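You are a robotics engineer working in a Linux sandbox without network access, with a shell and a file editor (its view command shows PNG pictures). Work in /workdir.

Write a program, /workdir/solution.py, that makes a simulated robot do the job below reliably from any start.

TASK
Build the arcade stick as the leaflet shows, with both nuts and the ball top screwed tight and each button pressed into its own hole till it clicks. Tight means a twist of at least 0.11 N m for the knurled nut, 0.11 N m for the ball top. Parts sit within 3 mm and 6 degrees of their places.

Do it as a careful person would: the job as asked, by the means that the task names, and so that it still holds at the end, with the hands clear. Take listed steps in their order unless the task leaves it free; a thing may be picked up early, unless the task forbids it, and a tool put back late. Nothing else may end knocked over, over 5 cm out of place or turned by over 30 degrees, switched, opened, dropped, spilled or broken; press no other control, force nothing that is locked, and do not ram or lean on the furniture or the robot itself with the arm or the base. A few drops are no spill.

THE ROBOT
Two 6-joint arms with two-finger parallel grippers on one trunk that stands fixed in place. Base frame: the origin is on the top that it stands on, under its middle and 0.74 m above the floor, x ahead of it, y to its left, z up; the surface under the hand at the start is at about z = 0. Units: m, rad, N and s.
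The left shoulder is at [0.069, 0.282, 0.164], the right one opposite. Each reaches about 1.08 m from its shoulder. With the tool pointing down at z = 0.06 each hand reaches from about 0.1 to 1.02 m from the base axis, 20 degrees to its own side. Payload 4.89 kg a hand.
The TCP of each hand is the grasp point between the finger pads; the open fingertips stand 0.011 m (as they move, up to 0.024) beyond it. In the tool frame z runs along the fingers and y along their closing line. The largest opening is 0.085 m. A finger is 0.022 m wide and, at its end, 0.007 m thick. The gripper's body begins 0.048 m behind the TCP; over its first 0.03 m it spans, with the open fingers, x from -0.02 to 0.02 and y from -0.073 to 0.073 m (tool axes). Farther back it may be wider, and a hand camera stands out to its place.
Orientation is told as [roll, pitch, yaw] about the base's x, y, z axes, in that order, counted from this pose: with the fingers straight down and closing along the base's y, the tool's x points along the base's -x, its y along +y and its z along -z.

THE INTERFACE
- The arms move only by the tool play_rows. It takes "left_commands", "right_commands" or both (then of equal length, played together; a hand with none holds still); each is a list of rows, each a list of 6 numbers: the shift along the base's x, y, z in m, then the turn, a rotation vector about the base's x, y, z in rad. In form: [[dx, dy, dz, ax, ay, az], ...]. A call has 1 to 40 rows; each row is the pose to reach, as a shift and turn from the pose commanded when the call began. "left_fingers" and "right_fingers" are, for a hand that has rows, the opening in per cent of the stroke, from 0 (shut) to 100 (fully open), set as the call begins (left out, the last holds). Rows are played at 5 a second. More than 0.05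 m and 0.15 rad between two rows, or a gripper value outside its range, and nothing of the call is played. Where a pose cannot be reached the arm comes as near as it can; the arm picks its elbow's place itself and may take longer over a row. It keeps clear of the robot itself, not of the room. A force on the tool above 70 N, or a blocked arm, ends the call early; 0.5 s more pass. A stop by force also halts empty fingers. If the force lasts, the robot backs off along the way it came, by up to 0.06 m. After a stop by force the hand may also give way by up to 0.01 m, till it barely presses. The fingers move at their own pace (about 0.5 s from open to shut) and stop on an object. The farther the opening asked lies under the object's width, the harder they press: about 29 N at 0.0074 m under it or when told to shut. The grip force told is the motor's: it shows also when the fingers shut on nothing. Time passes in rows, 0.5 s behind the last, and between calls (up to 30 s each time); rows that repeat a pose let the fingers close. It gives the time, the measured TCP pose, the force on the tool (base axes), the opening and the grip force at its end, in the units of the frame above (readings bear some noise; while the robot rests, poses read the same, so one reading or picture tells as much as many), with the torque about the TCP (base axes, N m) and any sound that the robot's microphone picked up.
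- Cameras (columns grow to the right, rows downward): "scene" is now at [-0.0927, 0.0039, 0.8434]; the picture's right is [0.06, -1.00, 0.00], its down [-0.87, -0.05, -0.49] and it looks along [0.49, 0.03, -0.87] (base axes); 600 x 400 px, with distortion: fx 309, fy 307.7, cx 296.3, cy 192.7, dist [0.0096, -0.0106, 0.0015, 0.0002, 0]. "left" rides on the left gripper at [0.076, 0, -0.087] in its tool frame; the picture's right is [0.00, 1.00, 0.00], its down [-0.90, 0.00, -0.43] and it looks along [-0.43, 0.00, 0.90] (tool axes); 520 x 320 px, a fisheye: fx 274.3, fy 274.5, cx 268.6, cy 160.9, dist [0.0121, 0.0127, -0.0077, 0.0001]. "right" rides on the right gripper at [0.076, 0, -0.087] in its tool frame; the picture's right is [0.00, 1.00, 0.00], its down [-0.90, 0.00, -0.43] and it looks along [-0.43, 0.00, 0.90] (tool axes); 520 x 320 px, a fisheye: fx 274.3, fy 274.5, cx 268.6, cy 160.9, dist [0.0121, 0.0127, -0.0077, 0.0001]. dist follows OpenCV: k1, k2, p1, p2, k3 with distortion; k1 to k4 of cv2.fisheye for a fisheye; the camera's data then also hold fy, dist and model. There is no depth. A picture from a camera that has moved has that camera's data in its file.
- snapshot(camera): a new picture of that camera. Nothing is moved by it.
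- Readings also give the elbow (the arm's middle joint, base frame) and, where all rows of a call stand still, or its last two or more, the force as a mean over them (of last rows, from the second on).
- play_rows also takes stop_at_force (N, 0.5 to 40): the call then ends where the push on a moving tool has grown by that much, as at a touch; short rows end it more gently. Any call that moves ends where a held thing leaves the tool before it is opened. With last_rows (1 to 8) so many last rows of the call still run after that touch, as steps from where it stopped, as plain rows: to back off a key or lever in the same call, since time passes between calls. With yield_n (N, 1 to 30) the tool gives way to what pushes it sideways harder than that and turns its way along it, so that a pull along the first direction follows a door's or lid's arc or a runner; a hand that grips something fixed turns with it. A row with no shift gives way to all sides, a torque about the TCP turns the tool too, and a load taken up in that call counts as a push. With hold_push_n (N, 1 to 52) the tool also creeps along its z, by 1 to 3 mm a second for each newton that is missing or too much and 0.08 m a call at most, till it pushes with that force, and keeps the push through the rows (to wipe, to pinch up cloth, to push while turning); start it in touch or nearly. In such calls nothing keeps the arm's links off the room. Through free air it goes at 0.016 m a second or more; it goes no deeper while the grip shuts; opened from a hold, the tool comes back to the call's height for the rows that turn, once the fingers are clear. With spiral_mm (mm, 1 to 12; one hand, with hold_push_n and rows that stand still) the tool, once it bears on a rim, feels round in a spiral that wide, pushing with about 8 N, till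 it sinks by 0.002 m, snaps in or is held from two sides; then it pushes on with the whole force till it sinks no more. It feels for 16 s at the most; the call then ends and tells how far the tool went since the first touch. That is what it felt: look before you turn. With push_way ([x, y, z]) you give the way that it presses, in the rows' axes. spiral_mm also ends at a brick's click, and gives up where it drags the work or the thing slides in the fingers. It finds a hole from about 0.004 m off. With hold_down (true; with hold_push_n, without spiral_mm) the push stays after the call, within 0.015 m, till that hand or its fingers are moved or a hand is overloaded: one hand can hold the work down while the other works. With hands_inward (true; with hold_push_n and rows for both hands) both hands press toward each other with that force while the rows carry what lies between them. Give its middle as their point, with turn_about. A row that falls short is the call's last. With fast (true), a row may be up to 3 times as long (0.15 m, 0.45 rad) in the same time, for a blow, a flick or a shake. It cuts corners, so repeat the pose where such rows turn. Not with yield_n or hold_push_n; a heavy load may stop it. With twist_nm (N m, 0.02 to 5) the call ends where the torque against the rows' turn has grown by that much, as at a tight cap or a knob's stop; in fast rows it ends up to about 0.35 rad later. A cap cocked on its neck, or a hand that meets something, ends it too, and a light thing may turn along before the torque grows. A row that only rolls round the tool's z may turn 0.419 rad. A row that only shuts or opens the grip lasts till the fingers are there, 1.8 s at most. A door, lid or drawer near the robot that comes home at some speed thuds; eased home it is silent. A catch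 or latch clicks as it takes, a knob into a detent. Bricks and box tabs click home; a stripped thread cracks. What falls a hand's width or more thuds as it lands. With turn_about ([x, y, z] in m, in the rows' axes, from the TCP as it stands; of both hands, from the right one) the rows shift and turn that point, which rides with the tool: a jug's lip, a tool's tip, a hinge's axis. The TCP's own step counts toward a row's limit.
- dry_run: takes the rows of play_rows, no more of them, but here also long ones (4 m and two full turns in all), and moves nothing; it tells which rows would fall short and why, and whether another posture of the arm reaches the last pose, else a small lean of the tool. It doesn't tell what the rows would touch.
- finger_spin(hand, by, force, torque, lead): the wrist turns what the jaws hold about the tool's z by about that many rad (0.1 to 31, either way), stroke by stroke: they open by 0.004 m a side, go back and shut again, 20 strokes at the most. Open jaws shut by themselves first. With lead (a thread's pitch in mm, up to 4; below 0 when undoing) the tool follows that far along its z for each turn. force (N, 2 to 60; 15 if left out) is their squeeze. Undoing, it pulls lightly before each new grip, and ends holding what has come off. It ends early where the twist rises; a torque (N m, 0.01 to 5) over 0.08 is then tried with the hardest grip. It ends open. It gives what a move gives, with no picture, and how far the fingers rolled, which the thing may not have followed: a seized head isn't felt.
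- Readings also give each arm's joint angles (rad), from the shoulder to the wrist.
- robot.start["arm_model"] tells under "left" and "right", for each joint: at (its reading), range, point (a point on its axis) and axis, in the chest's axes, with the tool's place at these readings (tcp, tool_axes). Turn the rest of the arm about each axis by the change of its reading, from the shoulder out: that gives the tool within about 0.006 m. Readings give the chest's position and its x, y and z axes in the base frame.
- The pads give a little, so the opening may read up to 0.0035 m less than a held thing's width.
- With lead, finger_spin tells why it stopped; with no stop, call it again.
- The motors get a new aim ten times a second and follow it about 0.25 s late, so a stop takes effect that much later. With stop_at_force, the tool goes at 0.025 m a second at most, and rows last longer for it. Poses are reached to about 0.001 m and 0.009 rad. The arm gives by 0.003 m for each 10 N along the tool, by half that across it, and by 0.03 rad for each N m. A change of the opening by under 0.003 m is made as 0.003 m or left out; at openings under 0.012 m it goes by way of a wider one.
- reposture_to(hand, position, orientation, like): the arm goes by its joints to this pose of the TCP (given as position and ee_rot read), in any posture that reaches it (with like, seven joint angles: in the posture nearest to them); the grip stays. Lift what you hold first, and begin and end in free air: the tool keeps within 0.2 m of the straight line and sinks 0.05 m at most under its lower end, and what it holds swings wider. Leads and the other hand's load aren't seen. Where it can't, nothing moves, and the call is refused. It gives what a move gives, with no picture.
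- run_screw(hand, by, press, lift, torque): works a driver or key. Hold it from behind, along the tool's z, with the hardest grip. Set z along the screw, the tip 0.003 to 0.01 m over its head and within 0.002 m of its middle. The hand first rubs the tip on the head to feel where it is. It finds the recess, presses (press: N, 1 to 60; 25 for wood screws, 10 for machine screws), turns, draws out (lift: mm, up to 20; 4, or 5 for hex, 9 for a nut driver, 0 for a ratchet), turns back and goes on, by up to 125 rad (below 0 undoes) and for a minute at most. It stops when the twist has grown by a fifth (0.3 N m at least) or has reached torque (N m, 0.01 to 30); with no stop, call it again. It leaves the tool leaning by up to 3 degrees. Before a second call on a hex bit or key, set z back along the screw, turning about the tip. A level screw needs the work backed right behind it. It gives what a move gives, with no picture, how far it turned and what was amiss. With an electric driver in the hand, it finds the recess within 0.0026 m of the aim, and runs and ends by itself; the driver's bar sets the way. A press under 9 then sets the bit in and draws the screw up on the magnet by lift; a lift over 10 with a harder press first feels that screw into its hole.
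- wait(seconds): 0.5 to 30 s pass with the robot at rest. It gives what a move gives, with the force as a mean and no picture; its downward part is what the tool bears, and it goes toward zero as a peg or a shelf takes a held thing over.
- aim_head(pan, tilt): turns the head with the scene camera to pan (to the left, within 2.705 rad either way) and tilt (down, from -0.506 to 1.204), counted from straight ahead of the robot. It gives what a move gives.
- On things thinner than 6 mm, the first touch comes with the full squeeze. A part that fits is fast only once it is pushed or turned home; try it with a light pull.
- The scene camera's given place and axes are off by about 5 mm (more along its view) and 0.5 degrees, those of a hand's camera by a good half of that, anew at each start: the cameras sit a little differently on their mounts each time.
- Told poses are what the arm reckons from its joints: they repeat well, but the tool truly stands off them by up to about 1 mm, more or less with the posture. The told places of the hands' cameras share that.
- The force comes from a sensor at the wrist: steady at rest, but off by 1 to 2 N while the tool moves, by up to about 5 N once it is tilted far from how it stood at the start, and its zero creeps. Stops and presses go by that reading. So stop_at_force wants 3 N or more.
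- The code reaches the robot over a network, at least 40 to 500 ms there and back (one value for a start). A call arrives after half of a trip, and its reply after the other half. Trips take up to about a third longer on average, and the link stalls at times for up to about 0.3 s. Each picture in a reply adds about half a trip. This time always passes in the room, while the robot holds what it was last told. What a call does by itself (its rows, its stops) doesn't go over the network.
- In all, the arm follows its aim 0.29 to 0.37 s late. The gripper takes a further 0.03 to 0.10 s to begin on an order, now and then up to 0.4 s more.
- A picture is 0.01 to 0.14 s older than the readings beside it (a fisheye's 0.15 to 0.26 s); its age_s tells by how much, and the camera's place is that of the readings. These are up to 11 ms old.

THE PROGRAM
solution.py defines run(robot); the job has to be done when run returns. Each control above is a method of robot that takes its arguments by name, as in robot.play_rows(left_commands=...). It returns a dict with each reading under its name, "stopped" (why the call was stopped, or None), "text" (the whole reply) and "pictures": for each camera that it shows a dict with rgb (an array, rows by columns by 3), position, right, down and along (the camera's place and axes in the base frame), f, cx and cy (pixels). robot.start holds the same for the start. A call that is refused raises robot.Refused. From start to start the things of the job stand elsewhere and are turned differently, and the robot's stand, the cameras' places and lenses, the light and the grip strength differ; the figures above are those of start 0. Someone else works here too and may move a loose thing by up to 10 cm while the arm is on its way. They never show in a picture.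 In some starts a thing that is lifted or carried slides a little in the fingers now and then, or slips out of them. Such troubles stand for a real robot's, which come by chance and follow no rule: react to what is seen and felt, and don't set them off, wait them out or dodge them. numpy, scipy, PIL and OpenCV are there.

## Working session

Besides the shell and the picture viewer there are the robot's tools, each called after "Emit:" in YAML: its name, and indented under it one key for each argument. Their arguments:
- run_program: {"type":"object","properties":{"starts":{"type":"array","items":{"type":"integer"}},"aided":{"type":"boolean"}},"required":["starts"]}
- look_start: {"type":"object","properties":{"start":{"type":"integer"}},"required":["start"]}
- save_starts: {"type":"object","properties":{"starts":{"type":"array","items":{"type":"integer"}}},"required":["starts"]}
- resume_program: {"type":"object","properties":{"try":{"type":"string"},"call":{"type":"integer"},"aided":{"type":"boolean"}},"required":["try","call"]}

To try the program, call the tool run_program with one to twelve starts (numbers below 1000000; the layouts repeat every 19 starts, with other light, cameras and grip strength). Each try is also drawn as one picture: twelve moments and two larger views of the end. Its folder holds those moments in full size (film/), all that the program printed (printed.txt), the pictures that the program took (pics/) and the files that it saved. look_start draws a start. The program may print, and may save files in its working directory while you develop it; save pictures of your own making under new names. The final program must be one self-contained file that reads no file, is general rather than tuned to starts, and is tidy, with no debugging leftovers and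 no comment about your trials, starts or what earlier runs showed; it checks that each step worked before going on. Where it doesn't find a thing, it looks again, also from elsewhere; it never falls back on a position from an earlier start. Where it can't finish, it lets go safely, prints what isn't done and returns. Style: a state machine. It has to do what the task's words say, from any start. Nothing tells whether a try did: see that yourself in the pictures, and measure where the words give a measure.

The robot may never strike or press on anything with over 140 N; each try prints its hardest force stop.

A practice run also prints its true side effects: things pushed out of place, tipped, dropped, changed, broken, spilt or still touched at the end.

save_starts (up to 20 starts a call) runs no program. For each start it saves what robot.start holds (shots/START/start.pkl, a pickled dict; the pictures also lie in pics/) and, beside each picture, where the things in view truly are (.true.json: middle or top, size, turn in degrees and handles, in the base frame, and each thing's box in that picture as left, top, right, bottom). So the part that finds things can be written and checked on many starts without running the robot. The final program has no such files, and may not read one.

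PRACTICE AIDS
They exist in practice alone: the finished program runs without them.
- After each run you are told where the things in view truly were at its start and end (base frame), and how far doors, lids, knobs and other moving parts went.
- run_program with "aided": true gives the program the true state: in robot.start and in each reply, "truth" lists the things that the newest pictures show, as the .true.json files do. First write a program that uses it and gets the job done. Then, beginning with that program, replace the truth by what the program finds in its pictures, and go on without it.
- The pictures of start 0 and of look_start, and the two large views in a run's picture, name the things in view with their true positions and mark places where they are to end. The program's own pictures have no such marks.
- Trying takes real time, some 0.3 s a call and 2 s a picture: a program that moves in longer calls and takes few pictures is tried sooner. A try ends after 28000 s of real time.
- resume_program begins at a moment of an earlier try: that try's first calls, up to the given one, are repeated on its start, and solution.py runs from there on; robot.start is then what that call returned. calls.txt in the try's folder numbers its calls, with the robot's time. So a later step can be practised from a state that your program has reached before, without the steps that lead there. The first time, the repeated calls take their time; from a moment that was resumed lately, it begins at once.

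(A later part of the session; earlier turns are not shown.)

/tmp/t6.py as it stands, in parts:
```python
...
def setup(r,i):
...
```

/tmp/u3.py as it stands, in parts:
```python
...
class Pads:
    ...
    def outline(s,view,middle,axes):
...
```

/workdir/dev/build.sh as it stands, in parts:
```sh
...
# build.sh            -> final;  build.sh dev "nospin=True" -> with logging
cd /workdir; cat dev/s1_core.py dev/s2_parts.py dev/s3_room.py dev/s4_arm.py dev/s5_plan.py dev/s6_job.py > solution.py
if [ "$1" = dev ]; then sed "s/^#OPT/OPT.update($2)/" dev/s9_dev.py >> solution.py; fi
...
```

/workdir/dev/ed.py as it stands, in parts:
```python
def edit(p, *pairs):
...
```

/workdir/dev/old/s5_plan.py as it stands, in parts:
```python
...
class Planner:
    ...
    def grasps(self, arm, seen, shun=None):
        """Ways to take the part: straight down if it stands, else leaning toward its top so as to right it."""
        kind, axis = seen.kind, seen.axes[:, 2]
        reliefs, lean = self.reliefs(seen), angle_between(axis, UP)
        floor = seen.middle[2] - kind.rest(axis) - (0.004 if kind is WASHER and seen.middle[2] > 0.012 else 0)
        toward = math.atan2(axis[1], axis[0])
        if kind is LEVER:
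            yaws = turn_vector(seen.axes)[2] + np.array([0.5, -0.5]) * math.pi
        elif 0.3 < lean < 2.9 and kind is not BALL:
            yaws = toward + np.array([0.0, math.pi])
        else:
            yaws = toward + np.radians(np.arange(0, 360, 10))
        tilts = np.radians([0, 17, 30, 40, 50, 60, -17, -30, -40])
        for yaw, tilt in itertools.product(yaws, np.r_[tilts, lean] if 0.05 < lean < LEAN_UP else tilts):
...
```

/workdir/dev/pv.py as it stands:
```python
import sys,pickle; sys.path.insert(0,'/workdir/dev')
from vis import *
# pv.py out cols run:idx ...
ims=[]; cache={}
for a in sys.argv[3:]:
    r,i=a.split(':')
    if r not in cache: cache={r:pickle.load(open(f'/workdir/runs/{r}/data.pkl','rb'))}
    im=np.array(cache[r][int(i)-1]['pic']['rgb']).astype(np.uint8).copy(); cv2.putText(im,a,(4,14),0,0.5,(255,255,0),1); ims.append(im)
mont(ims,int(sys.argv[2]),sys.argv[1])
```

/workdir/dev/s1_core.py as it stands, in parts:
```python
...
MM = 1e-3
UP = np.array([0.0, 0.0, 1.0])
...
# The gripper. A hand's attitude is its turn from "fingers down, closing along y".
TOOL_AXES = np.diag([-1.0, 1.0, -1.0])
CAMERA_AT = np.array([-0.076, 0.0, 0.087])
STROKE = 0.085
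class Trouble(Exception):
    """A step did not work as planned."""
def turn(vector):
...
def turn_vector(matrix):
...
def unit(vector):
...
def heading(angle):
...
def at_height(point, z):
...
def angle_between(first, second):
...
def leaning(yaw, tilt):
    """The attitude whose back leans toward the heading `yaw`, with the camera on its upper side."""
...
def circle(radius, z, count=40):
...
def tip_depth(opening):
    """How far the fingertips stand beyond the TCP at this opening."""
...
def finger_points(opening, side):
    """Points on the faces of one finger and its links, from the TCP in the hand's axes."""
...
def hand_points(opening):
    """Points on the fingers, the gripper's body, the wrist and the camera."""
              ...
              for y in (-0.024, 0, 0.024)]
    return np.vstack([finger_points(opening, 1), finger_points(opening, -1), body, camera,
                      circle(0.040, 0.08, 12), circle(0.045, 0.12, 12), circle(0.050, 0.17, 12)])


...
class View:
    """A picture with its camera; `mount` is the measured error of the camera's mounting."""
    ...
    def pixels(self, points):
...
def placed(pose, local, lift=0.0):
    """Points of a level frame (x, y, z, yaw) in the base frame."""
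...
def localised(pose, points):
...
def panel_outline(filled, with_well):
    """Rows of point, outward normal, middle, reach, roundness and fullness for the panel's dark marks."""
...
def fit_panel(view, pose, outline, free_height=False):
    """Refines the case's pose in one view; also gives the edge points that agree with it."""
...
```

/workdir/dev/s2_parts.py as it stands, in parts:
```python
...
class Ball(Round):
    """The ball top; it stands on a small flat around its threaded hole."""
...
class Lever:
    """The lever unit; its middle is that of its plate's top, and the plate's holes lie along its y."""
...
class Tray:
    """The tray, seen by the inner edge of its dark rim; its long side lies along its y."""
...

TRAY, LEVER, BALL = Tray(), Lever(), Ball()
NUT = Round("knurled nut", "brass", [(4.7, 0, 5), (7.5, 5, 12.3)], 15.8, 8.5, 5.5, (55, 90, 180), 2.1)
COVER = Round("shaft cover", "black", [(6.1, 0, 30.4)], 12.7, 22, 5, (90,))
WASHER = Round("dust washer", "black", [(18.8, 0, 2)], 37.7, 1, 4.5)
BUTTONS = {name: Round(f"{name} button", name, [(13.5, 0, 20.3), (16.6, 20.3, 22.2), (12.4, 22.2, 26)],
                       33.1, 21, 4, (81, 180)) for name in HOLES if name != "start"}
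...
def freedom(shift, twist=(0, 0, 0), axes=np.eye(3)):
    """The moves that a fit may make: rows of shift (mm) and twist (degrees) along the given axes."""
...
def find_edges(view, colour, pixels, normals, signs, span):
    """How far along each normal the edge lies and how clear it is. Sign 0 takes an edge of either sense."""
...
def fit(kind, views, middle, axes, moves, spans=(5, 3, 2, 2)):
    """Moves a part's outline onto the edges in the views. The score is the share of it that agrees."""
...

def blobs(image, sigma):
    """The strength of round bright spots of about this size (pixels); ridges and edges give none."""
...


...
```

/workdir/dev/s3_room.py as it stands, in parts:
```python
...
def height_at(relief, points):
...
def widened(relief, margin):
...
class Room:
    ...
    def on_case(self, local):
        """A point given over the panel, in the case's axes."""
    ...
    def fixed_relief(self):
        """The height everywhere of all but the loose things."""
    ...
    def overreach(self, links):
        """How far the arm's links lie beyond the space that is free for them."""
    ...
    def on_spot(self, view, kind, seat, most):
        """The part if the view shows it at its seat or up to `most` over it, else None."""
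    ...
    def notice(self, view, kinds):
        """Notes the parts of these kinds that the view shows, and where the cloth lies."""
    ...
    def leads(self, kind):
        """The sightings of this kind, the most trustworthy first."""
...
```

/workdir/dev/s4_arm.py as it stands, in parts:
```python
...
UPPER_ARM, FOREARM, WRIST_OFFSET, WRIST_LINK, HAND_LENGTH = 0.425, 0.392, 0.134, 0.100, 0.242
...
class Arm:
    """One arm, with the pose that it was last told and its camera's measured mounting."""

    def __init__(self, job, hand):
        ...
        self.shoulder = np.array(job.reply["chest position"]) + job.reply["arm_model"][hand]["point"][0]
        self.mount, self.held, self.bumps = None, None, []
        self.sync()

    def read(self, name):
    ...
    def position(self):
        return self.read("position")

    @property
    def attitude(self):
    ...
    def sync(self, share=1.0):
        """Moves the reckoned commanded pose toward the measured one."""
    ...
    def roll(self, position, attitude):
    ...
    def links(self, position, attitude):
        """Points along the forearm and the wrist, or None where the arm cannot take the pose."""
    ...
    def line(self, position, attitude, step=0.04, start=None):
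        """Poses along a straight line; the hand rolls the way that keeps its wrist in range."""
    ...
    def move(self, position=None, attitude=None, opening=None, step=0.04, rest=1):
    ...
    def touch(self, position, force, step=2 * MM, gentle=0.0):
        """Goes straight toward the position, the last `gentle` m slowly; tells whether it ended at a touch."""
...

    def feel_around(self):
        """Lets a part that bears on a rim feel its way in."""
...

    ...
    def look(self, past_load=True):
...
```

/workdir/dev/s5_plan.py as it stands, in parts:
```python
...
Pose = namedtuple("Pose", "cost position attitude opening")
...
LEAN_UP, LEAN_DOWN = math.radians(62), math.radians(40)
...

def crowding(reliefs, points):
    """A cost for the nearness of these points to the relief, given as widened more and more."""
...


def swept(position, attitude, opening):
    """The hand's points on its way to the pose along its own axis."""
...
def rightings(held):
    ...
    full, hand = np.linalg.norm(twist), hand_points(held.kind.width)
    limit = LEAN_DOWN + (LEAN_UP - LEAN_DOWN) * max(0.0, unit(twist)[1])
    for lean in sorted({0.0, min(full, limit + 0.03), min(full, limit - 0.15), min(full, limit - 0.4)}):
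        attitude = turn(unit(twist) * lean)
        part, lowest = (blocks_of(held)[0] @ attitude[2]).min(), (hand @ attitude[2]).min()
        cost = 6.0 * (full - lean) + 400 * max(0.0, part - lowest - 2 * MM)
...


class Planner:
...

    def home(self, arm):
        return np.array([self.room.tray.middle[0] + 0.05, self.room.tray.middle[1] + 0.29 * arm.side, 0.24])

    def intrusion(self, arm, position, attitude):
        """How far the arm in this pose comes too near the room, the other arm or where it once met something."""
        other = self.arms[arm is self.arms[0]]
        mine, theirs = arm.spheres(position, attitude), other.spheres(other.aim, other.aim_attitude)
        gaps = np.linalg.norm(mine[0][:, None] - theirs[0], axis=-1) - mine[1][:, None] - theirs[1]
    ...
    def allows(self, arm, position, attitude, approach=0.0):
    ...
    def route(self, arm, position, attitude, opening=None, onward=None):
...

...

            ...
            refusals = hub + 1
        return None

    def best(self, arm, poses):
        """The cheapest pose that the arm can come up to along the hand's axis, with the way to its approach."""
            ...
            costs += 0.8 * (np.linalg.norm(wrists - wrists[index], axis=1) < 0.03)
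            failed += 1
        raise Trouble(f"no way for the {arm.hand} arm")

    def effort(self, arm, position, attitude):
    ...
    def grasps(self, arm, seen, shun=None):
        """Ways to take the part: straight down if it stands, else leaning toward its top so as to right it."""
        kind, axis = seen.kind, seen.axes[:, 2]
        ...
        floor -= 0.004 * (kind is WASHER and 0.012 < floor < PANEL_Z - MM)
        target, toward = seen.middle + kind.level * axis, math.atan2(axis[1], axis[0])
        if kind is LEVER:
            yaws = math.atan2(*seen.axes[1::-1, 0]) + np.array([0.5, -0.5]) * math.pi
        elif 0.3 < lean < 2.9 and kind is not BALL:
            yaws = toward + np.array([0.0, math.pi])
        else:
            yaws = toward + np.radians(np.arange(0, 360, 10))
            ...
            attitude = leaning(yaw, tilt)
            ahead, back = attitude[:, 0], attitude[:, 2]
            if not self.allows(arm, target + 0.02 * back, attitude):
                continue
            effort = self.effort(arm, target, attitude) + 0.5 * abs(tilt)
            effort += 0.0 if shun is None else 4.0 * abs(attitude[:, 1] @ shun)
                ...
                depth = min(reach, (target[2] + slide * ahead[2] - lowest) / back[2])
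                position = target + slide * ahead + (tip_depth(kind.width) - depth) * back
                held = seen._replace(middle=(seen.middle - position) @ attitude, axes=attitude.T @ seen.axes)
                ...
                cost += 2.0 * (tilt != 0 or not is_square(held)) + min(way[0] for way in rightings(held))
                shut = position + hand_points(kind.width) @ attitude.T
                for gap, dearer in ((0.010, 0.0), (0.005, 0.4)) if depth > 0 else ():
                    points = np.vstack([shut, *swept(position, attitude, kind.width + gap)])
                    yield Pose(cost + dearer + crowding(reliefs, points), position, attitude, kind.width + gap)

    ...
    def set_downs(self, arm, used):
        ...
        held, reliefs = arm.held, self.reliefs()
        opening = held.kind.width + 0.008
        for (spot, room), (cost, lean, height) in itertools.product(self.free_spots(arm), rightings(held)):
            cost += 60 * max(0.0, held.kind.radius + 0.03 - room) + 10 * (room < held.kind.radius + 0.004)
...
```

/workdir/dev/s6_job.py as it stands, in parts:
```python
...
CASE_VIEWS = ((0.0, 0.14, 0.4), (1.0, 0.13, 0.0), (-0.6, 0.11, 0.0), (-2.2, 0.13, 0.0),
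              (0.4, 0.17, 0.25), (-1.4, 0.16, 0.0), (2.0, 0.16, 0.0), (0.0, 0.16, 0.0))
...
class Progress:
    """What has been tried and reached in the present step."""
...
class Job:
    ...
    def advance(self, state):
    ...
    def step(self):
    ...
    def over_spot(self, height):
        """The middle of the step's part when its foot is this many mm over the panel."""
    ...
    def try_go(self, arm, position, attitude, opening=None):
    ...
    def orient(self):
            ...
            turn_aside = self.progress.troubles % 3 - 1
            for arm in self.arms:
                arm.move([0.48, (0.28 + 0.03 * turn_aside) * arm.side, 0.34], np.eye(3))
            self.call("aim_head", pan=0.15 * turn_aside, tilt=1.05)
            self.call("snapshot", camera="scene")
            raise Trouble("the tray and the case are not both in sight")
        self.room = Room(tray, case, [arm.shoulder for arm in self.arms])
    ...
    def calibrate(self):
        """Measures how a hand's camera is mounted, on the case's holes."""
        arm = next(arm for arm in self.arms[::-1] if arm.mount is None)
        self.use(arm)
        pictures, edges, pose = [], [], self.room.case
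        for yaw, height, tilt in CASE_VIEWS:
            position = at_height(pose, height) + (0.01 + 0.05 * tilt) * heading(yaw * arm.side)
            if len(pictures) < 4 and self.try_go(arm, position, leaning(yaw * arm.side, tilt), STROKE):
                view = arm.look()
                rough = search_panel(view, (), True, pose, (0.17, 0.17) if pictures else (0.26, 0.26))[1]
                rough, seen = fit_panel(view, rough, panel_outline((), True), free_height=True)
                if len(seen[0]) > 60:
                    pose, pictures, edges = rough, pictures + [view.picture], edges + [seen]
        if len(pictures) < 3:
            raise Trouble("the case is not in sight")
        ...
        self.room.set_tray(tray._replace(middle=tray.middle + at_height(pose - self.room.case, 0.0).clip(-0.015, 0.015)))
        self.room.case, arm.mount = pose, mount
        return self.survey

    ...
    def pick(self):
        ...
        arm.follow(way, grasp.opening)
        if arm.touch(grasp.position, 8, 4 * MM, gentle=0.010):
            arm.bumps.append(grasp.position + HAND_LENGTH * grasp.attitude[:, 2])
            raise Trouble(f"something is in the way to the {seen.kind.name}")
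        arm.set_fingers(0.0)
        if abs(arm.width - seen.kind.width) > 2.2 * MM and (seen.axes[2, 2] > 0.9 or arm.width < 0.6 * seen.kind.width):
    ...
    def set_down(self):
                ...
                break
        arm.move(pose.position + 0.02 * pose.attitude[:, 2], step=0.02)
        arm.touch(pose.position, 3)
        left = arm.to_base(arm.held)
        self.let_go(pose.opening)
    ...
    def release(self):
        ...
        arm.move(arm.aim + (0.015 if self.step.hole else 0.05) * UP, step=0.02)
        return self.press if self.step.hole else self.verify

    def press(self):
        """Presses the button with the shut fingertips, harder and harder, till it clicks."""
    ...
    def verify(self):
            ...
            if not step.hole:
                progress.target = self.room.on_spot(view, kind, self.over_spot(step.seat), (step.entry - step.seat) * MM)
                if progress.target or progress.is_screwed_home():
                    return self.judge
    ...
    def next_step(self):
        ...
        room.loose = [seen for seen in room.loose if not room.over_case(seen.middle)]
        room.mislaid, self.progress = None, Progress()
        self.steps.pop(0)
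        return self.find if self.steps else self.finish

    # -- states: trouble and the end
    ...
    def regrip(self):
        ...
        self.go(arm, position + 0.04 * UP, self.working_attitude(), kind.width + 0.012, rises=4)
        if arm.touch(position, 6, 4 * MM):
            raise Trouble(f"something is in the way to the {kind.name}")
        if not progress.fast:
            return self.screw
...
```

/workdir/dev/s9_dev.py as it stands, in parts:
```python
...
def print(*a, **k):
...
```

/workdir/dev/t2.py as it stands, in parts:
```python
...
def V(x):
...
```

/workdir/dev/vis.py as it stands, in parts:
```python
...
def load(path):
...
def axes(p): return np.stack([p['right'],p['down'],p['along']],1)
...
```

View /workdir/a.png

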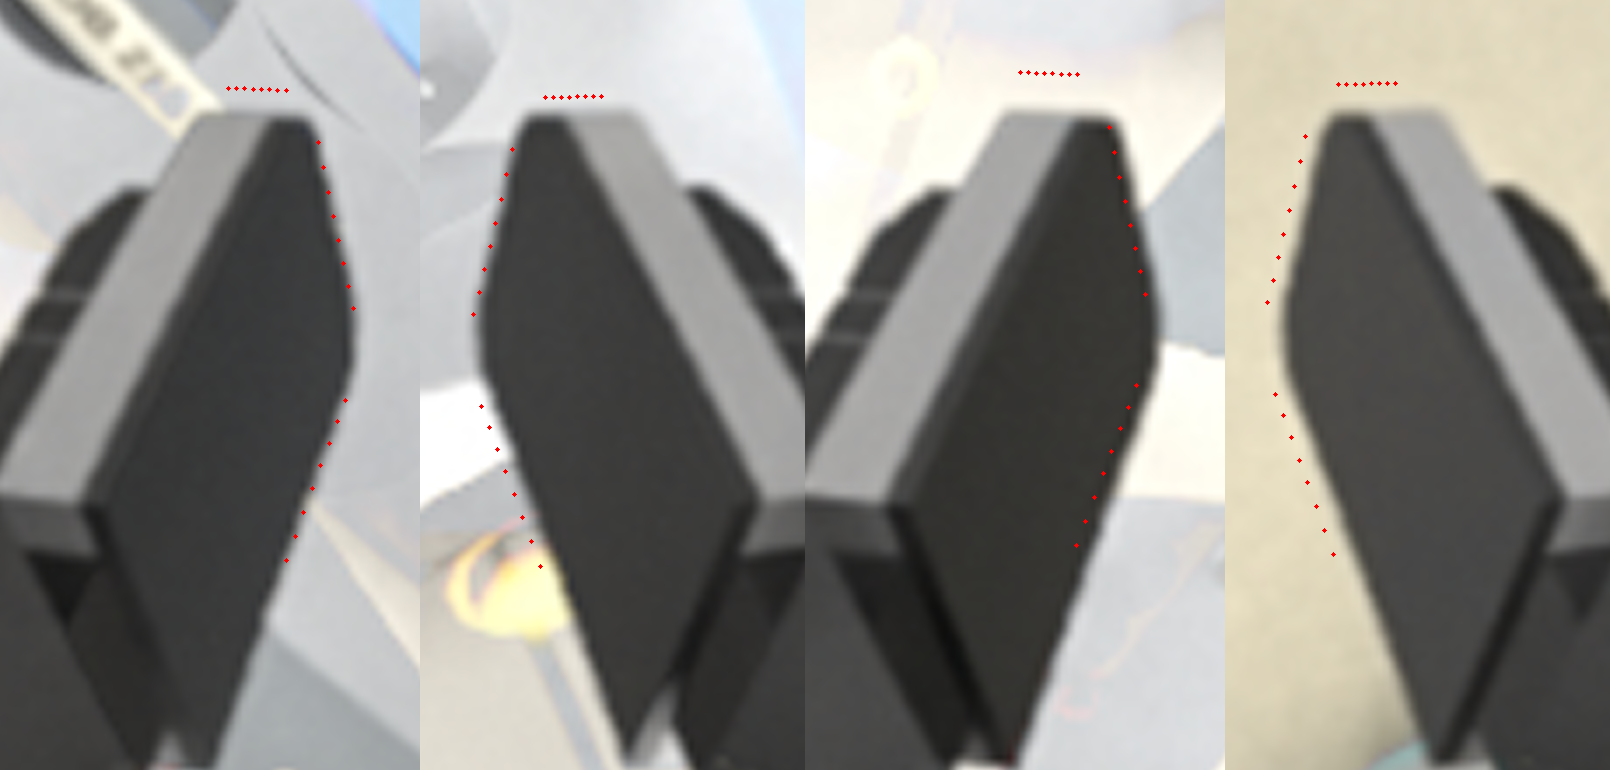

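```bash
cd /workdir; cat > /tmp/u7.py <<'EOF'
__name__='x'
exec(open('/tmp/u3.py').read())
S=pickle.load(open('/tmp/S.pkl','rb'))
CAM=np.array([-76.31,0,86.69])*MM; CR=turn([1.975,1.975,0.447])
CR=Rotation.from_matrix([a.T@ax for s in S.values() for p,a,c,ax,t in s['poses']]).mean().as_matrix(); print(np.round(CR,5).tolist())
def hand(pic):
    att=View(pic).axes@CR.T; return np.array(pic['position'])-att@CAM,att
K=Pads(near=-9.6,far=10.6,tip=-10.2,y=42.5,y2=42.5)
K.edges=np.array([[(-9.6,43.5,-10.2),(-9.6,47.5,-10.2)],[(-6,42.5,-10.2),(6,42.5,-10.2)],[(10.6,42.5,-3),(10.6,42.5,12)]])*MM
E=[];R=[]
for k,s in S.items():
    pos,att=hand(s['pic']); es=[]
    for rgb in s['rgb']:
        v=View(s['pic'],s['m']); v.rgb=rgb.astype(np.float32)
        f=fit(K,[v],pos,att,freedom((3,3,3),axes=att),(6,4,2,2)); es.append((f.middle-pos)@att/MM)
    p,n,sg=K.outline(v,f.middle,f.axes); miss,cl=find_edges(v,'black',v.pixels(p),n,sg,2); R.append(miss); E.append(es)
    bias=np.mean([c-a@CAM-p for p,a,c,ax,t in s['poses']],0)/MM
    if k[1]=='left' and '017' in k[0]: print(k,es[0],es[1],'%.2f'%f.score,'bias',bias)
E=np.array(E); np.set_printoptions(precision=2); print(E.mean(0),E.std(0),(E[:,0]-E[:,1]).std(0)); print(np.median(R,0).reshape(6,8))
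# attitude bias
AB=[np.mean([turn_vector(ax@CR.T@a.T) for p,a,c,ax,t in s['poses']],0) for s in S.values()]; print(np.std(AB,0)*1000)
N=np.vstack([(lambda d:d-d.mean(0))(np.array([c-ax@CR.T@CAM-p for p,a,c,ax,t in s['poses']])) for s in S.values()]); print('noise',N.std(0)/MM)
EOF
python3 /tmp/u7.py
```

```text
[[-4e-05, 0.90265, 0.43037], [1.0, 0.0, 9e-05], [8e-05, 0.43037, -0.90265]]
('017_start1900', 'left') [0.4 0.4 0.5] [0.4 0.4 0.5] 0.72 bias [ 0.1  0.6 -0.7]
('017_start1901', 'left') [-0.1  0.5  0.8] [-0.   0.4  0.8] 0.61 bias [ 0.2  0.3 -0.5]
('017_start1903', 'left') [ 0.6 -0.   1. ] [ 0.5 -0.   1.1] 0.80 bias [ 0.4 -0.1 -0.6]
('017_start1904', 'left') [0.6 0.3 0.6] [0.6 0.2 0.6] 0.81 bias [-0.4  0.2 -0.6]
('017_start1907', 'left') [0.3 0.3 0.5] [0.4 0.3 0.5] 0.75 bias [-0.4  0.  -0.5]
('017_start1908', 'left') [-0.1 -0.2  0.5] [ 0.1 -0.2  0.4] 0.72 bias [-0.3  0.3 -0.6]
('017_start1909', 'left') [0.5 0.7 0. ] [0.5 0.6 0.1] 0.63 bias [-0.2 -0.3 -0.6]
('017_start1911', 'left') [0.8 0.3 0.8] [0.7 0.3 0.8] 0.78 bias [-0.3 -0.3 -0.6]
('017_start1912', 'left') [0.4 0.3 0.8] [0.3 0.3 0.9] 0.73 bias [ 0.4  0.2 -0.6]
('017_start1913', 'left') [0.4 0.2 1. ] [0.4 0.2 0.9] 0.88 bias [-0.4  0.4 -0.7]
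('017_start1915', 'left') [0.5 0.3 0.5] [0.5 0.3 0.6] 0.85 bias [-0.6  0.2 -0.7]
('017_start1918', 'left') [0.4 0.6 1.2] [0.3 0.6 1.2] 0.68 bias [-0.5  0.1 -0.5]
[[0.27 0.24 0.16]
 [0.26 0.24 0.11]] [[0.26 0.27 0.53]
 [0.24 0.26 0.57]] [0.18 0.05 0.08]
[[-0.21 -0.17 -0.27 -0.3  -0.3   0.11  0.35  0.35]
 [ 0.45  0.44  0.34  0.4   0.4   0.29  0.28  0.28]
 [-0.49 -0.44 -0.51 -0.46 -0.47 -0.49 -0.45 -0.47]
 [-0.93 -0.81 -0.81 -0.83 -1.02 -0.86 -0.22 -0.17]
 [ 0.05  0.1   0.09  0.03  0.1   0.12  0.1   0.07]
 [-0.23 -0.16 -0.16 -0.18 -0.22 -0.17 -0.11 -0.08]]
[0.64 0.81 0.6 ]
noise [0.16 0.16 0.16]
```

```bash
cd /workdir; cat > /tmp/u8.py <<'EOF'
exec(open('/workdir/dev/t2.py').read())
import os
A=[]
for r in sorted(glob.glob('/workdir/runs/01[37]_*')):
    D=pickle.load(open(r+'/data.pkl','rb')); line=os.path.basename(r)[9:]
    for i,x in enumerate(D[:-1]):
        if x['tag']!='carry' or x['hand']!='left' or 'button' in x['kind']: continue
        before,after=x['case'],D[i+1]['case']
        local=localised(after,x['pos']); d=(placed(after,local)-placed(before,local))@x['att']/MM
        v=View(x['pic'],x['mount']); pose,ed=fit_panel(v,after,panel_outline((),x['kind']=='lever unit'),True)
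        d2=(placed(pose,local)-placed(before,local))@x['att']/MM
        line+=' %s(%.1f,%.1f|%.1f,%.1f,%.1f)'%(x['kind'][:2],d[0],d[1],*d2); A.append([d[0],d[1],*d2])
    if '19' in line[:3]: print(line[:230])
print(np.round(np.std(A,0),2),np.round(np.mean(A,0),2))
EOF
python3 /tmp/u8.py
```

```text
1900 le(0.3,-0.3|0.3,-0.2,0.1) kn(0.5,0.6|0.6,0.5,-0.1) kn(0.3,0.4|0.3,0.4,-0.0) kn(-1.2,2.9|-1.2,2.9,-0.0) sh(0.4,0.1|0.4,0.2,0.1) du(0.6,0.3|0.6,0.2,-0.1) ba(0.4,0.2|0.4,0.2,0.1)
1901 le(0.2,0.0|0.3,-0.2,-0.3) kn(0.5,0.9|0.9,0.6,-0.5) kn(0.7,-0.0|0.8,-0.1,-0.1) sh(0.6,0.1|0.8,-0.1,-0.4) du(0.8,0.2|1.0,-0.1,-0.6) ba(0.7,0.0|0.8,-0.1,-0.3)
1903 le(0.0,-0.1|0.3,-0.4,-0.4) le(0.3,-0.1|0.7,-0.6,-0.7) le(-0.0,-0.0|0.0,-0.1,-0.2) kn(0.2,0.4|0.8,-0.3,-0.8) kn(0.2,0.3|0.2,0.4,-0.1) kn(0.2,-0.3|0.3,-0.5,-0.3) sh(-0.1,0.4|0.2,-0.1,-0.8) du(0.1,0.2|0.4,-0.4,-0.8)
1904 le(0.1,-0.0|0.1,-0.0,0.0) kn(0.2,0.4|0.3,0.2,-0.2) kn(0.4,-0.1|0.5,-0.2,-0.2) sh(0.2,0.0|0.3,-0.1,-0.2) du(0.5,0.2|0.6,0.1,-0.2) ba(-0.5,0.1|-0.6,-0.0,0.2)
1907 le(0.1,-0.1|0.0,-0.0,0.1) kn(0.6,0.3|0.2,0.5,0.3) kn(0.6,-0.0|0.6,0.1,0.2) sh(0.4,-0.1|0.3,-0.1,0.1) du(0.3,0.2|0.2,0.3,0.1) ba(0.2,0.4|0.1,0.5,0.0)
1908 le(-0.9,-0.2|-0.4,-0.5,-0.6) kn(-0.8,-0.6|0.0,-1.3,-0.9) kn(-0.6,0.1|-0.4,-0.2,-0.4) sh(-0.3,0.0|0.2,-0.4,-0.8) du(-0.5,-0.2|-0.2,-0.6,-0.6) ba(-0.9,-0.2|-0.5,-0.7,-0.8)
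1909 le(0.9,-0.2|0.7,-0.1,0.1) kn(1.3,1.2|1.3,1.2,-0.1) kn(1.3,-0.1|1.1,0.0,0.2) sh(0.7,0.6|0.7,0.5,-0.2) du(0.6,0.6|0.5,0.7,0.2) ba(0.9,0.4|0.8,0.4,0.0)
1911 le(0.2,0.1|0.2,-0.1,-0.3) kn(0.2,0.5|0.5,0.2,-0.4) kn(0.8,0.1|0.7,0.1,0.1) sh(0.0,0.5|0.1,0.3,-0.5) du(0.4,-0.0|0.4,-0.1,-0.2) ba(0.3,-0.1|0.3,-0.2,-0.1)
1912 le(0.1,-0.4|0.1,-0.3,-0.0) kn(0.7,0.6|0.6,0.6,0.1) kn(0.4,0.2|0.4,0.1,-0.1) sh(0.4,0.3|0.5,0.1,-0.3) du(0.3,-0.2|0.3,-0.2,-0.1) ba(0.4,0.2|0.2,0.3,0.2)
1913 le(-0.1,-0.1|-0.1,-0.0,-0.1) kn(0.1,0.4|0.1,0.3,0.0) kn(-0.0,0.2|0.2,0.4,-0.3) sh(-0.1,-0.0|0.0,0.1,-0.2) du(-0.3,0.3|-0.2,0.5,-0.3) ba(0.1,0.0|0.1,0.1,-0.1)
1915 le(-0.1,0.1|0.1,-0.1,-0.3) kn(-0.2,0.5|0.2,0.2,-0.4) kn(0.5,-0.0|0.6,-0.1,-0.1) sh(0.2,-0.1|0.2,-0.1,-0.0) du(0.3,0.0|0.3,-0.1,-0.2) ba(-0.1,0.2|0.0,-0.1,-0.4)
1918 le(0.4,-0.1|0.2,-0.0,0.1) kn(1.1,1.6|1.0,1.6,0.1) kn(0.9,0.0|0.7,0.4,0.5) sh(0.1,-0.6|-0.0,-0.5,0.2) du(0.1,-0.5|-0.2,-0.3,0.3) ba(1.0,-0.1|0.6,0.3,0.6)
[0.5 0.4 0.4 0.5 0.3] [ 0.2  0.2  0.3  0.1 -0.2]
```

```bash
cd /workdir; grep -B4 -A6 "passed its limit" runs/017_start1913/log.txt | cut -c1-200; cat /tmp/t6.py; python3 dev/pv.py a.png 3 017_start1901:72 017_start1901:73 017_start1901:74 017_start1901:77 017_start1918:59 017_start1903:105
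```

```text
255 t652 p51 c0 verify judge dust washer [313.6 -37.1  56. ] ax [  0   0 100] s0.87 off [-0.2 -0.2 -0.5] turned 0
265 t663 p54 c4 find ball top [486.8 336.1  17.4] ax [ 7 99 -8] s0.85
271 t676 p54 c0 pick w 34.4 tilt 30 held [ -0.2  -0.  -15.2]
286 t704 p58 c0 inspect True ball top [ -0.2  -0.  -15.2] ax [-86  14 -49] s0.85
    row 3 (left hand): the force on the tool passed its limit at 70 N (the readings are from after the stop) z 54.3 w 34.4 F [-0.8  0.7 -0.1]
291 t712 p59 c2 set_down TROUBLE  the left arm stopped short (stopped in row 3 (left hand): the force on the tool passed its limit at 70 N (the
300 t731 p60 c2 set_down at [327.7 185.9  23.4] tilt 63
310 t741 p63 c3 find ball top [329.  191.9  21.8] ax [-78 -29  56] s0.92
316 t754 p63 c0 pick w 33.6 tilt 0 held [ -0.2   0.  -15.7]
330 t778 p67 c0 inspect True ball top [ -0.2   0.  -15.7] ax [-78   0  62] s0.92
    row 10 (left hand): touch z 32.1 w 34.0 F [-0.1  0.9  1.7]
337 t791 p68 c1 set_down at [299.2 174.1  22.5] tilt 52
exec(open('/workdir/dev/t2.py').read())
import types
def setup(r,i):
    d=pickle.load(open(f'runs/{r}/data.pkl','rb')); x=d[i]
    st=pickle.load(open(f'shots/{int(r.split("start")[1])%19}/start.pkl','rb'))
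    job=types.SimpleNamespace(reply=st)
    arms=[Arm(job,h) for h in HANDS]
    for a in arms: a.can=lambda *a,**k: True
    room=Room(Sighting(TRAY,*x['tray'],1.0),x['case'],[a.shoulder for a in arms]); P=Planner(room,arms)
    for a in arms: a.aim,a.aim_attitude=P.home(a),np.eye(3)
    return d,room,arms,P
if __name__=='__main__':
    d,room,arms,P=setup('013_start18',58)
    s=Sighting(COVER,np.array([.2745,.1433,.0204]),np.eye(3),1.0)
    G=sorted(P.grasps(arms[0],s),key=lambda g:g.cost)
    for g in G[:5]: print(g.cost,g.position/MM,math.degrees(angle_between(g.attitude[:,2],UP)),P.allows(arms[0],g.position,g.attitude,APPROACH))
    print(arms[0].shoulder)
    for z in (0.03,0.05,0.07,0.09,0.11): print(z,P.intrusion(arms[0],at_height(s.middle,z),np.eye(3)))
    for i in (52,53,54): room.notice(V(d[i]),list(KINDS.values())[2:])
    for l in room.loose: print(l.kind.name,l.middle/MM,l.axes[:,2],l.score)
```

View /workdir/a.png

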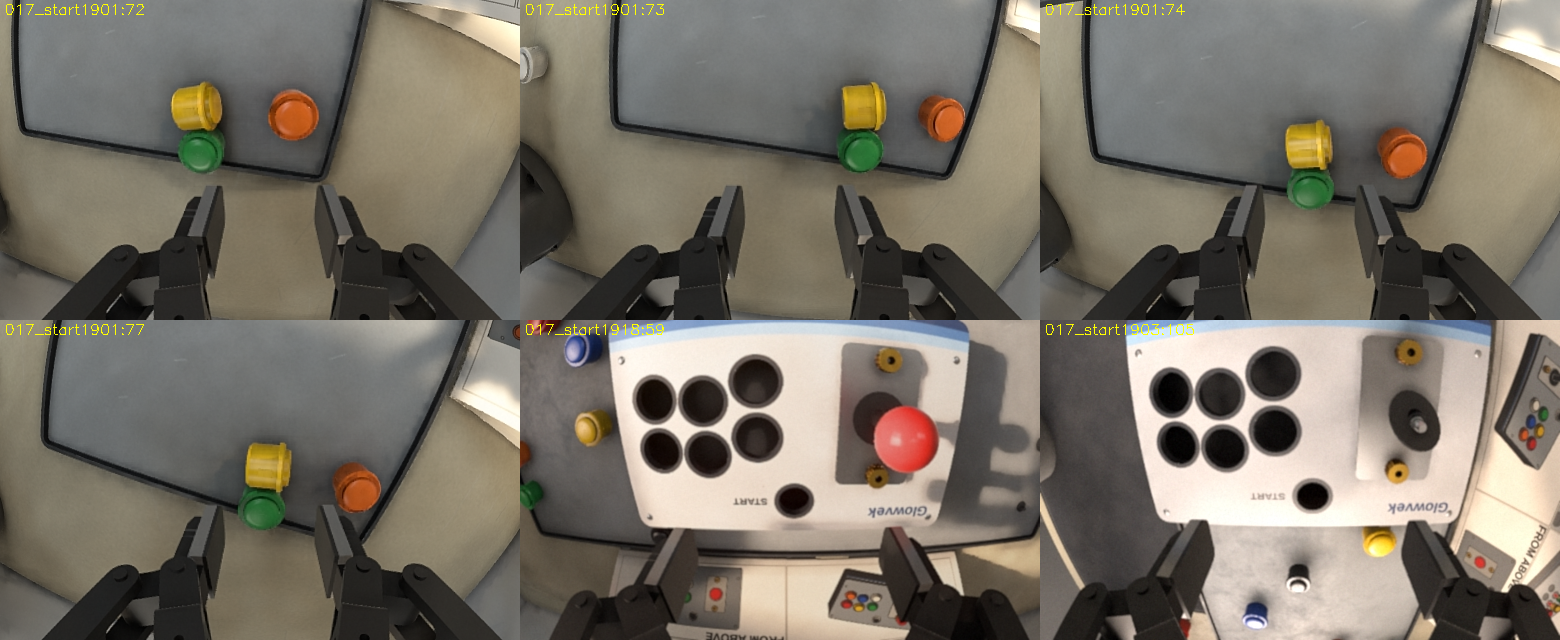

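```bash
cd /workdir; cat > /tmp/u9.py <<'EOF'
__name__='x'
exec(open('/tmp/t6.py').read())
d,room,arms,P=setup('017_start1918',58); x=d[58]; a=arms[0]
a.aim,a.aim_attitude=x['pos'],x['att']; print(x['pos']/MM,math.degrees(math.atan2(x['att'][1,0],x['att'][0,0])),P.home(a),a.roll(a.aim,a.aim_attitude),'allows',P.allows(a,P.home(a),np.eye(3)),P.intrusion(a,a.aim,a.aim_attitude))
for h in (0.15,0.24):
    st=(at_height(a.aim,h),a.aim_attitude)
    print([round(P.intrusion(a,*p)*1000) for p in a.line(at_height(P.home(a),0.24),np.eye(3),start=st)],[round(room.overreach(a.links(*p))*1000) for p in a.line(at_height(P.home(a),0.24),np.eye(3),start=st)])
for z in np.arange(0.15,0.3,0.02): print(round(P.intrusion(a,at_height(a.aim,z),a.aim_attitude)*1000),end=' ')
d,room,arms,P=setup('017_start1913',58); a=arms[0]
for i in (58,59):
    x=d[i]; print('\n',x['tag'],x['pos']/MM,np.round(x['att'],2).tolist(),x['case']*1000,x['tray'][0])
    pos=x['pos']-0.04*x['att'][:,2]; pts=pos+hand_points(0.034)@x['att'].T; rel=room.fixed_relief(); gap=pts[:,2]-height_at(widened(rel,0.004),pts); k=np.argsort(gap)[:3]; print(gap[k]/MM,hand_points(0.034)[k]/MM, a.links(pos,x['att'])/MM)
EOF
python3 /tmp/u9.py; grep -n "^29[01] \|^28[89]\|^ *29[01]" runs/017_start1913/calls.txt | cut -c1-200; python3 dev/pv.py a.png 2 017_start1913:59 017_start1913:60
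```

```text
[349.4 -98.8 149.8] 0.9167324722093172 [0.4 0.2 0.2] 0.8490638689964929 allows False 0.0
[0, 0, 0, 0, 0, 0, 0, 1] [0, 0, 0, 0, 0, 0, 0, 1]
[0, 0, 0, 0, 0, 0, 0, 1] [0, 0, 0, 0, 0, 0, 0, 1]
0 0 0 0 0 0 0 0 
 set_down [285.3 133.2  58.6] [[-0.16, 0.81, -0.56], [-0.47, -0.56, -0.68], [-0.87, 0.15, 0.47]] [374.3 -20.2  53.  140.7] [ 0.4 -0.   0. ]
[10.6 11.1 11.6] [[ 11.  -24.  -23.3]
 [ 11.  -20.5 -23.3]
 [ 11.  -17.  -23.3]] [[147.  283.2 556.7]
 [169.8 247.5 468.4]
 [192.6 211.8 380. ]
 [215.3 176.1 291.6]
 [238.1 140.3 203.2]
 [181.6 104.3 203.2]
 [125.1  68.3 203.2]
 [171.5  -4.5 152.9]
 [205.3  36.4 124.9]]

 set_down [390.5 209.5  56.4] [[0.35, -0.41, 0.84], [0.31, 0.9, 0.31], [-0.88, 0.15, 0.45]] [374.3 -20.2  53.  140.7] [ 0.4 -0.   0. ]
[ 9.7 10.2 10.7] [[ 11.  -24.  -23.3]
 [ 11.  -20.5 -23.3]
 [ 11.  -17.  -23.3]] [[265.3 414.6 535.9]
 [328.  412.9 460.6]
 [390.6 411.3 385.3]
 [453.3 409.6 310. ]
 [516.  408.  234.6]
 [514.2 341.  234.6]
 [512.4 274.  234.6]
 [559.8 272.8 146.6]
 [509.5 254.  119.8]]
288:288 708.7 s play_rows
289:289 708.8 s snapshot
290:290 710.8 s play_rows
291:291 711.8 s play_rows
```

View /workdir/a.png

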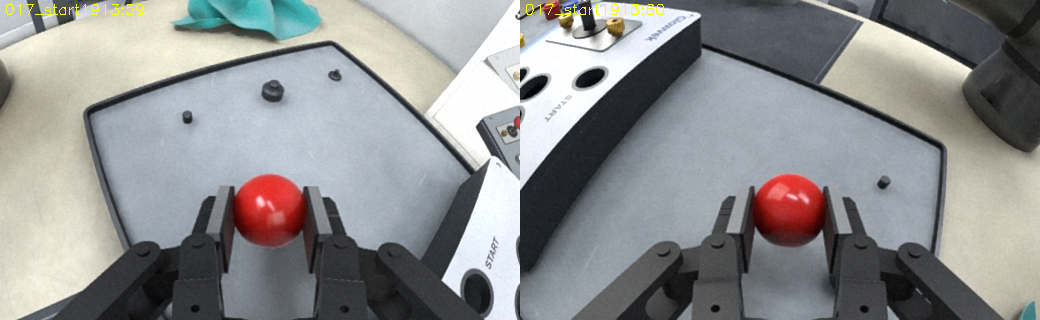

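```bash
cd /workdir/dev; python3 - <<'EOF'
from ed import edit
edit('s1_core.py',
("CAMERA_AT = np.array([-0.076, 0.0, 0.087])", "CAMERA_AT = np.array([-0.0763, 0.0, 0.0867])"),
("TOOL_AXES = np.diag([-1.0, 1.0, -1.0])\n", ""),
("""    return np.vstack([finger_points(opening, 1), finger_points(opening, -1), body, camera,
                      circle(0.040, 0.08, 12), circle(0.045, 0.12, 12), circle(0.050, 0.17, 12)])
""", """    wrist = [circle(radius * MM, z * MM, 14) for radius, z in ((42, 80), (50, 105), (56, 130), (60, 155), (62, 180))]
    return np.vstack([finger_points(opening, 1), finger_points(opening, -1), body, camera, *wrist])
"""))
edit('s2_parts.py',
("""TRAY, LEVER, BALL = Tray(), Lever(), Ball()
""", '''class Pads:
    """The wide open fingertips as their own hand's camera sees them: three edges of each, from the TCP."""

    colour = "black"
    edges = np.array([[(-9.6, 43.5, -10.2), (-9.6, 47.5, -10.2)], [(-6, 42.4, -10.2), (6, 42.4, -10.2)],
                      [(10.6, 42.6, -3), (10.6, 42.6, 12)]]) * MM

    def outline(self, view, middle, axes):
        lines = []
        for side, ends in itertools.product((1, -1), self.edges):
            points = middle + (np.linspace(*ends, 8) * [1, side, 1]) @ axes.T
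            pixels = view.pixels(points) - view.pixels(middle + axes @ [0.0, side * 43 * MM, -3 * MM])
            normal = unit(pixels[-1] - pixels[0])[::-1] * [1, -1]
            lines.append((points, np.tile(normal * np.sign(pixels[0] @ normal), (8, 1))))
        return (*(np.vstack(part) for part in zip(*lines)), np.ones(48))


TRAY, LEVER, BALL, PADS = Tray(), Lever(), Ball(), Pads()
'''),
("""def blobs(image, sigma):""", '''def centred_mount(pictures, mount, attitude):
    """The camera's mounting error, amended so that the fingers are seen to close on the hand's axis."""
    told, view = View(pictures[-1]), View(pictures[-1], mount)
    view.rgb = np.max([picture["rgb"] for picture in pictures], axis=0).astype(np.float32)
    pads = fit(PADS, [view], told.eye - attitude @ CAMERA_AT, attitude, freedom((3, 3, 3)), (6, 4, 2, 2))
    aside = (pads.middle - told.eye) @ told.axes[:, 0]
    return mount - np.eye(6)[0] * aside * (pads.score > 0.4 and abs(aside) < 1.5 * MM)


def blobs(image, sigma):'''))
edit('s4_arm.py',
('''    """One arm, with the pose that it was last told and its camera's measured mounting."""''',
 '''    """One arm, with the pose that it was last told, its camera's measured mounting, and the `bias` by which
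    its readings differ from the place that is given for its camera."""'''),
("self.mount, self.held, self.bumps = None, None, []", "self.mount, self.bias, self.held, self.bumps = None, np.zeros(3), None, []"),
("""        return self.read("position")
""", """        return self.read("position") + self.bias
"""))
edit('s5_plan.py',
("""    def home(self, arm):
        return np.array([self.room.tray.middle[0] + 0.05, self.room.tray.middle[1] + 0.29 * arm.side, 0.24])
""", '''    def home(self, arm):
        """Where the hand waits: beside the case, with the arm well clear of the room."""
        places = [at_height(self.room.tray.middle + [ahead, aside * arm.side, 0.0], 0.24)
                  for ahead, aside in itertools.product((0.05, 0.02, -0.01), (0.29, 0.32))]
        return next((place for place in places
                     if not self.room.overreach(arm.links(place + [0.02, 0, 0], np.eye(3)))), places[0])
'''),
("""            failed += 1
        raise Trouble""", """            failed += 1
        arm.bumps.clear()
        raise Trouble"""),
("""    limit = LEAN_DOWN + (LEAN_UP - LEAN_DOWN) * max(0.0, unit(twist)[1])
    for lean in sorted({0.0, min(full, limit + 0.03), min(full, limit - 0.15), min(full, limit - 0.4)}):
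""", """    limit = LEAN_DOWN + (LEAN_UP - LEAN_DOWN) * max(0.0, unit(twist)[1])
    leans = {min(full, limit + more) for more in (0.03, -0.15, -0.4)} if not is_endwise(held) else set()
    for lean in sorted(leans | {0.0}):
"""),
("""def crowding(reliefs, points):""", '''def is_endwise(held):
    """Whether a toppled part is held by its two ends."""
    return held.kind is not BALL and abs(held.axes[1, 2]) > 0.7


def crowding(reliefs, points):'''),
('''        """Ways to take the part: straight down if it stands, else leaning toward its top so as to right it."""''',
 '''        """Ways to take the part: straight down if it stands, else leaning toward its top so as to right it;
        a toppled one that is hemmed in can be fetched by its ends."""'''),
("""            yaws = toward + np.array([0.0, math.pi])
""", """            yaws = toward + np.arange(0, 4, 1 if 1.2 < lean < 1.9 else 2) * math.pi / 2
"""),
("""        target, toward = seen.middle + kind.level * axis, math.atan2(axis[1], axis[0])
""", """        toward = math.atan2(axis[1], axis[0])
"""),
("""            ahead, back = attitude[:, 0], attitude[:, 2]
            if not""", """            ahead, back = attitude[:, 0], attitude[:, 2]
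            endwise = is_endwise(seen._replace(axes=attitude.T @ seen.axes))
            target, width = (seen.middle, 2 * kind.foot + 3 * MM) if endwise else (seen.middle + kind.level * axis, kind.width)
            if not"""),
("(tip_depth(kind.width) - depth) * back", "(tip_depth(width) - depth) * back"),
("position + hand_points(kind.width) @ attitude.T", "position + hand_points(width) @ attitude.T"),
("""swept(position, attitude, kind.width + gap)])
                    yield Pose(cost + dearer + crowding(reliefs, points), position, attitude, kind.width + gap)""",
 """swept(position, attitude, width + gap)])
                    yield Pose(cost + dearer + crowding(reliefs, points), position, attitude, width + gap)"""),
("        opening = held.kind.width + 0.008\n", "        opening = max(held.kind.width, arm.width - 0.002) + 0.008\n"),
)
edit('s6_job.py',
("""        pictures, edges, pose = [], [], self.room.case
        for yaw, height, tilt in CASE_VIEWS:
            position = at_height(pose, height) + (0.01 + 0.05 * tilt) * heading(yaw * arm.side)
            if len(pictures) < 4 and self.try_go(arm, position, leaning(yaw * arm.side, tilt), STROKE):
                view = arm.look()
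""", """        pictures, edges, biases, pose = [], [], [], self.room.case
        for yaw, height, tilt in CASE_VIEWS:
            position = at_height(pose, height) + (0.01 + 0.05 * tilt) * heading(yaw * arm.side)
            if len(pictures) < 4 and self.try_go(arm, position, leaning(yaw * arm.side, tilt), STROKE):
                view = arm.look()
                biases.append(view.eye - arm.attitude @ CAMERA_AT - arm.position)
"""),
("""                    pose, pictures, edges = rough, pictures + [view.picture], edges + [seen]
""", """                    pose, pictures, edges, attitude = rough, pictures + [view.picture], edges + [seen], arm.attitude
"""),
("""        self.room.case, arm.mount = pose, mount
""", """        self.room.case, arm.mount = pose, centred_mount(pictures, mount, attitude)
        arm.bias = at_height(np.mean(biases, axis=0), 0.0).clip(-2 * MM, 2 * MM)
        arm.sync()
"""),
('''"""Measures how a hand's camera is mounted, on the case's holes."""''', '''"""Measures how a hand's camera is mounted, on the case's holes and on the fingers."""'''),
("""        else:
            for arm in self.arms:
                arm.bumps.clear()
            return None
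""", """        else:
            return None
"""),
("""        if arm.touch(grasp.position, 8, 4 * MM, gentle=0.010):
            arm.bumps.append(grasp.position + HAND_LENGTH * grasp.attitude[:, 2])
            raise Trouble(f"something is in the way to the {seen.kind.name}")
""", """        arm.advance(grasp.position)
"""),
("""        arm.move(pose.position + 0.02 * pose.attitude[:, 2], step=0.02)
        arm.touch(pose.position, 3)
""", """        arm.advance(pose.position + 0.02 * pose.attitude[:, 2])
        arm.touch(pose.position, 3)
"""),
("""        if arm.touch(position, 6, 4 * MM):
            raise Trouble(f"something is in the way to the {kind.name}")
""", """        arm.advance(position)
"""),
("""        return self.press if self.step.hole else self.verify

""", '''        return self.press if self.step.hole else self.slide_down if self.step.kind is WASHER else self.verify

    def slide_down(self):
        """Strokes down both sides of the cover, in case the washer has caught on it."""
        arm, opening = self.arm, COVER.width + 0.009
        bottom = self.room.on_case([*self.spot, 0.007 + tip_depth(opening)])
        arm.move(bottom + 0.055 * UP, opening=opening, rest=3)
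        arm.touch(bottom, 8, 4 * MM)
        arm.move(bottom + 0.055 * UP, step=0.02)
        return self.verify

'''),
("""                progress.target = self.room.on_spot(view, kind, self.over_spot(step.seat), (step.entry - step.seat) * MM)
""", """                most = 0.0 if kind is LEVER else (step.entry - step.seat) * MM
                progress.target = self.room.on_spot(view, kind, self.over_spot(step.seat), most)
"""),
("""        room.mislaid, self.progress = None, Progress()
        self.steps.pop(0)
""", """        self.steps.pop(0)
        room.mislaid, self.progress = room.mislaid if room.mislaid in self.wanted else None, Progress()
"""))
edit('s4_arm.py',
('''    def feel_around(self):''', '''    def advance(self, position):
        """Goes straight to a position among other things, where it should touch none of them."""
        if self.touch(position, 8, 4 * MM, gentle=0.010):
            self.bumps.append(position + HAND_LENGTH * self.aim_attitude[:, 2])
            raise Trouble(f"something is in the {self.hand} hand's way")

    def feel_around(self):'''))
EOF
cd /workdir; dev/build.sh dev ""; cat > /tmp/u10.py <<'EOF'
__name__='x'
exec(open('/tmp/t6.py').read())
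S=pickle.load(open('/tmp/S.pkl','rb')); out=[]
for k,s in S.items():
    pics=[dict(s['pic'],rgb=r) for r in s['all'][:4]]
    m=centred_mount(pics,s['m'],s['poses'][0][1]); out.append((s['m']-m)[0]/MM)
print(np.round(out,2))
for L in range(19):
    r=[g for g in glob.glob('runs/01[237]_*') if int(g.split('start')[1])%19==L][-1].split('/')[1]
    d,room,arms,P=setup(r,20)
    print(L,[( (P.home(a)-room.tray.middle)[:2]/MM,P.allows(a,P.home(a),np.eye(3))) for a in arms],end='; ')
d,room,arms,P=setup('017_start1901',73)
for i in (71,72,73): room.notice(V(d[i]),list(BUTTONS.values()))
s=room.leads(BUTTONS['yellow'])[0]; t=time.time()
G=sorted(P.grasps(arms[1],s),key=lambda g:g.cost); print(time.time()-t)
for g in G[:3]+[g for g in G if g.opening>0.0395 or abs(g.opening-.0381)<1e-4][:2]: print(round(g.cost,1),g.position/MM,round(math.degrees(angle_between(g.attitude[:,2],UP))),g.opening,is_endwise(s._replace(axes=g.attitude.T@s.axes)))
EOF
python3 /tmp/u10.py
```

```text
[ 0.6 -0.7  0.4  0.7  0.2  0.3  0.5  0.3  0.4  0.4  0.3  0.5  0.   0.4 -0.1  0.2  0.1  0.3 -0.1  0.6  0.2 -0.4  0.6  0.4  0.4  0.2  0.5  0.4 -0.   0.2  0.2 -0.   0.4  0.  -0.3  0.2  0.6 -0.1  0.4
  0.   0.3  0.4  0.2 -0.1  0.2  0.5  0.6  0.1]
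0 [(array([ 50., 290.]), True), (array([  50., -290.]), True)]; 1 [(array([ 50., 290.]), True), (array([  50., -290.]), True)]; 2 [(array([ 50., 290.]), True), (array([  50., -290.]), True)]; 3 [(array([ 50., 290.]), True), (array([  50., -290.]), True)]; 4 [(array([ 50., 290.]), True), (array([  50., -290.]), True)]; 5 [(array([ 50., 290.]), True), (array([  50., -290.]), True)]; 6 [(array([ 50., 290.]), True), (array([  50., -290.]), True)]; 7 [(array([ 50., 290.]), True), (array([  50., -290.]), True)]; 8 [(array([ 50., 290.]), True), (array([  50., -290.]), True)]; 9 [(array([ 50., 290.]), True), (array([  50., -290.]), True)]; 10 [(array([ 50., 290.]), True), (array([  50., -290.]), True)]; 11 [(array([ 50., 290.]), True), (array([  50., -290.]), True)]; 12 [(array([ 50., 290.]), True), (array([  50., -290.]), True)]; 13 [(array([ 50., 290.]), True), (array([  50., -290.]), True)]; 14 [(array([ 50., 290.]), True), (array([  50., -290.]), True)]; 15 [(array([ 50., 290.]), True), (array([  50., -290.]), True)]; 16 [(array([ 50., 290.]), True), (array([  50., -290.]), True)]; 17 [(array([ 50., 290.]), True), (array([  50., -290.]), True)]; 18 [(array([ 50., 290.]), False), (array([  50., -290.]), True)]; 0.16368508338928223
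10.9 [ 415.1 -259.3   40.3] 0 0.039 True
11.0 [ 415.1 -259.3   40.3] 0 0.039 True
11.1 [ 413.8 -255.5   40.3] 0 0.039 True
17.2 [ 431.8 -253.8   38.6] 30 0.043100000000000006 False
17.6 [ 431.8 -253.8   38.6] 30 0.0381 False
```

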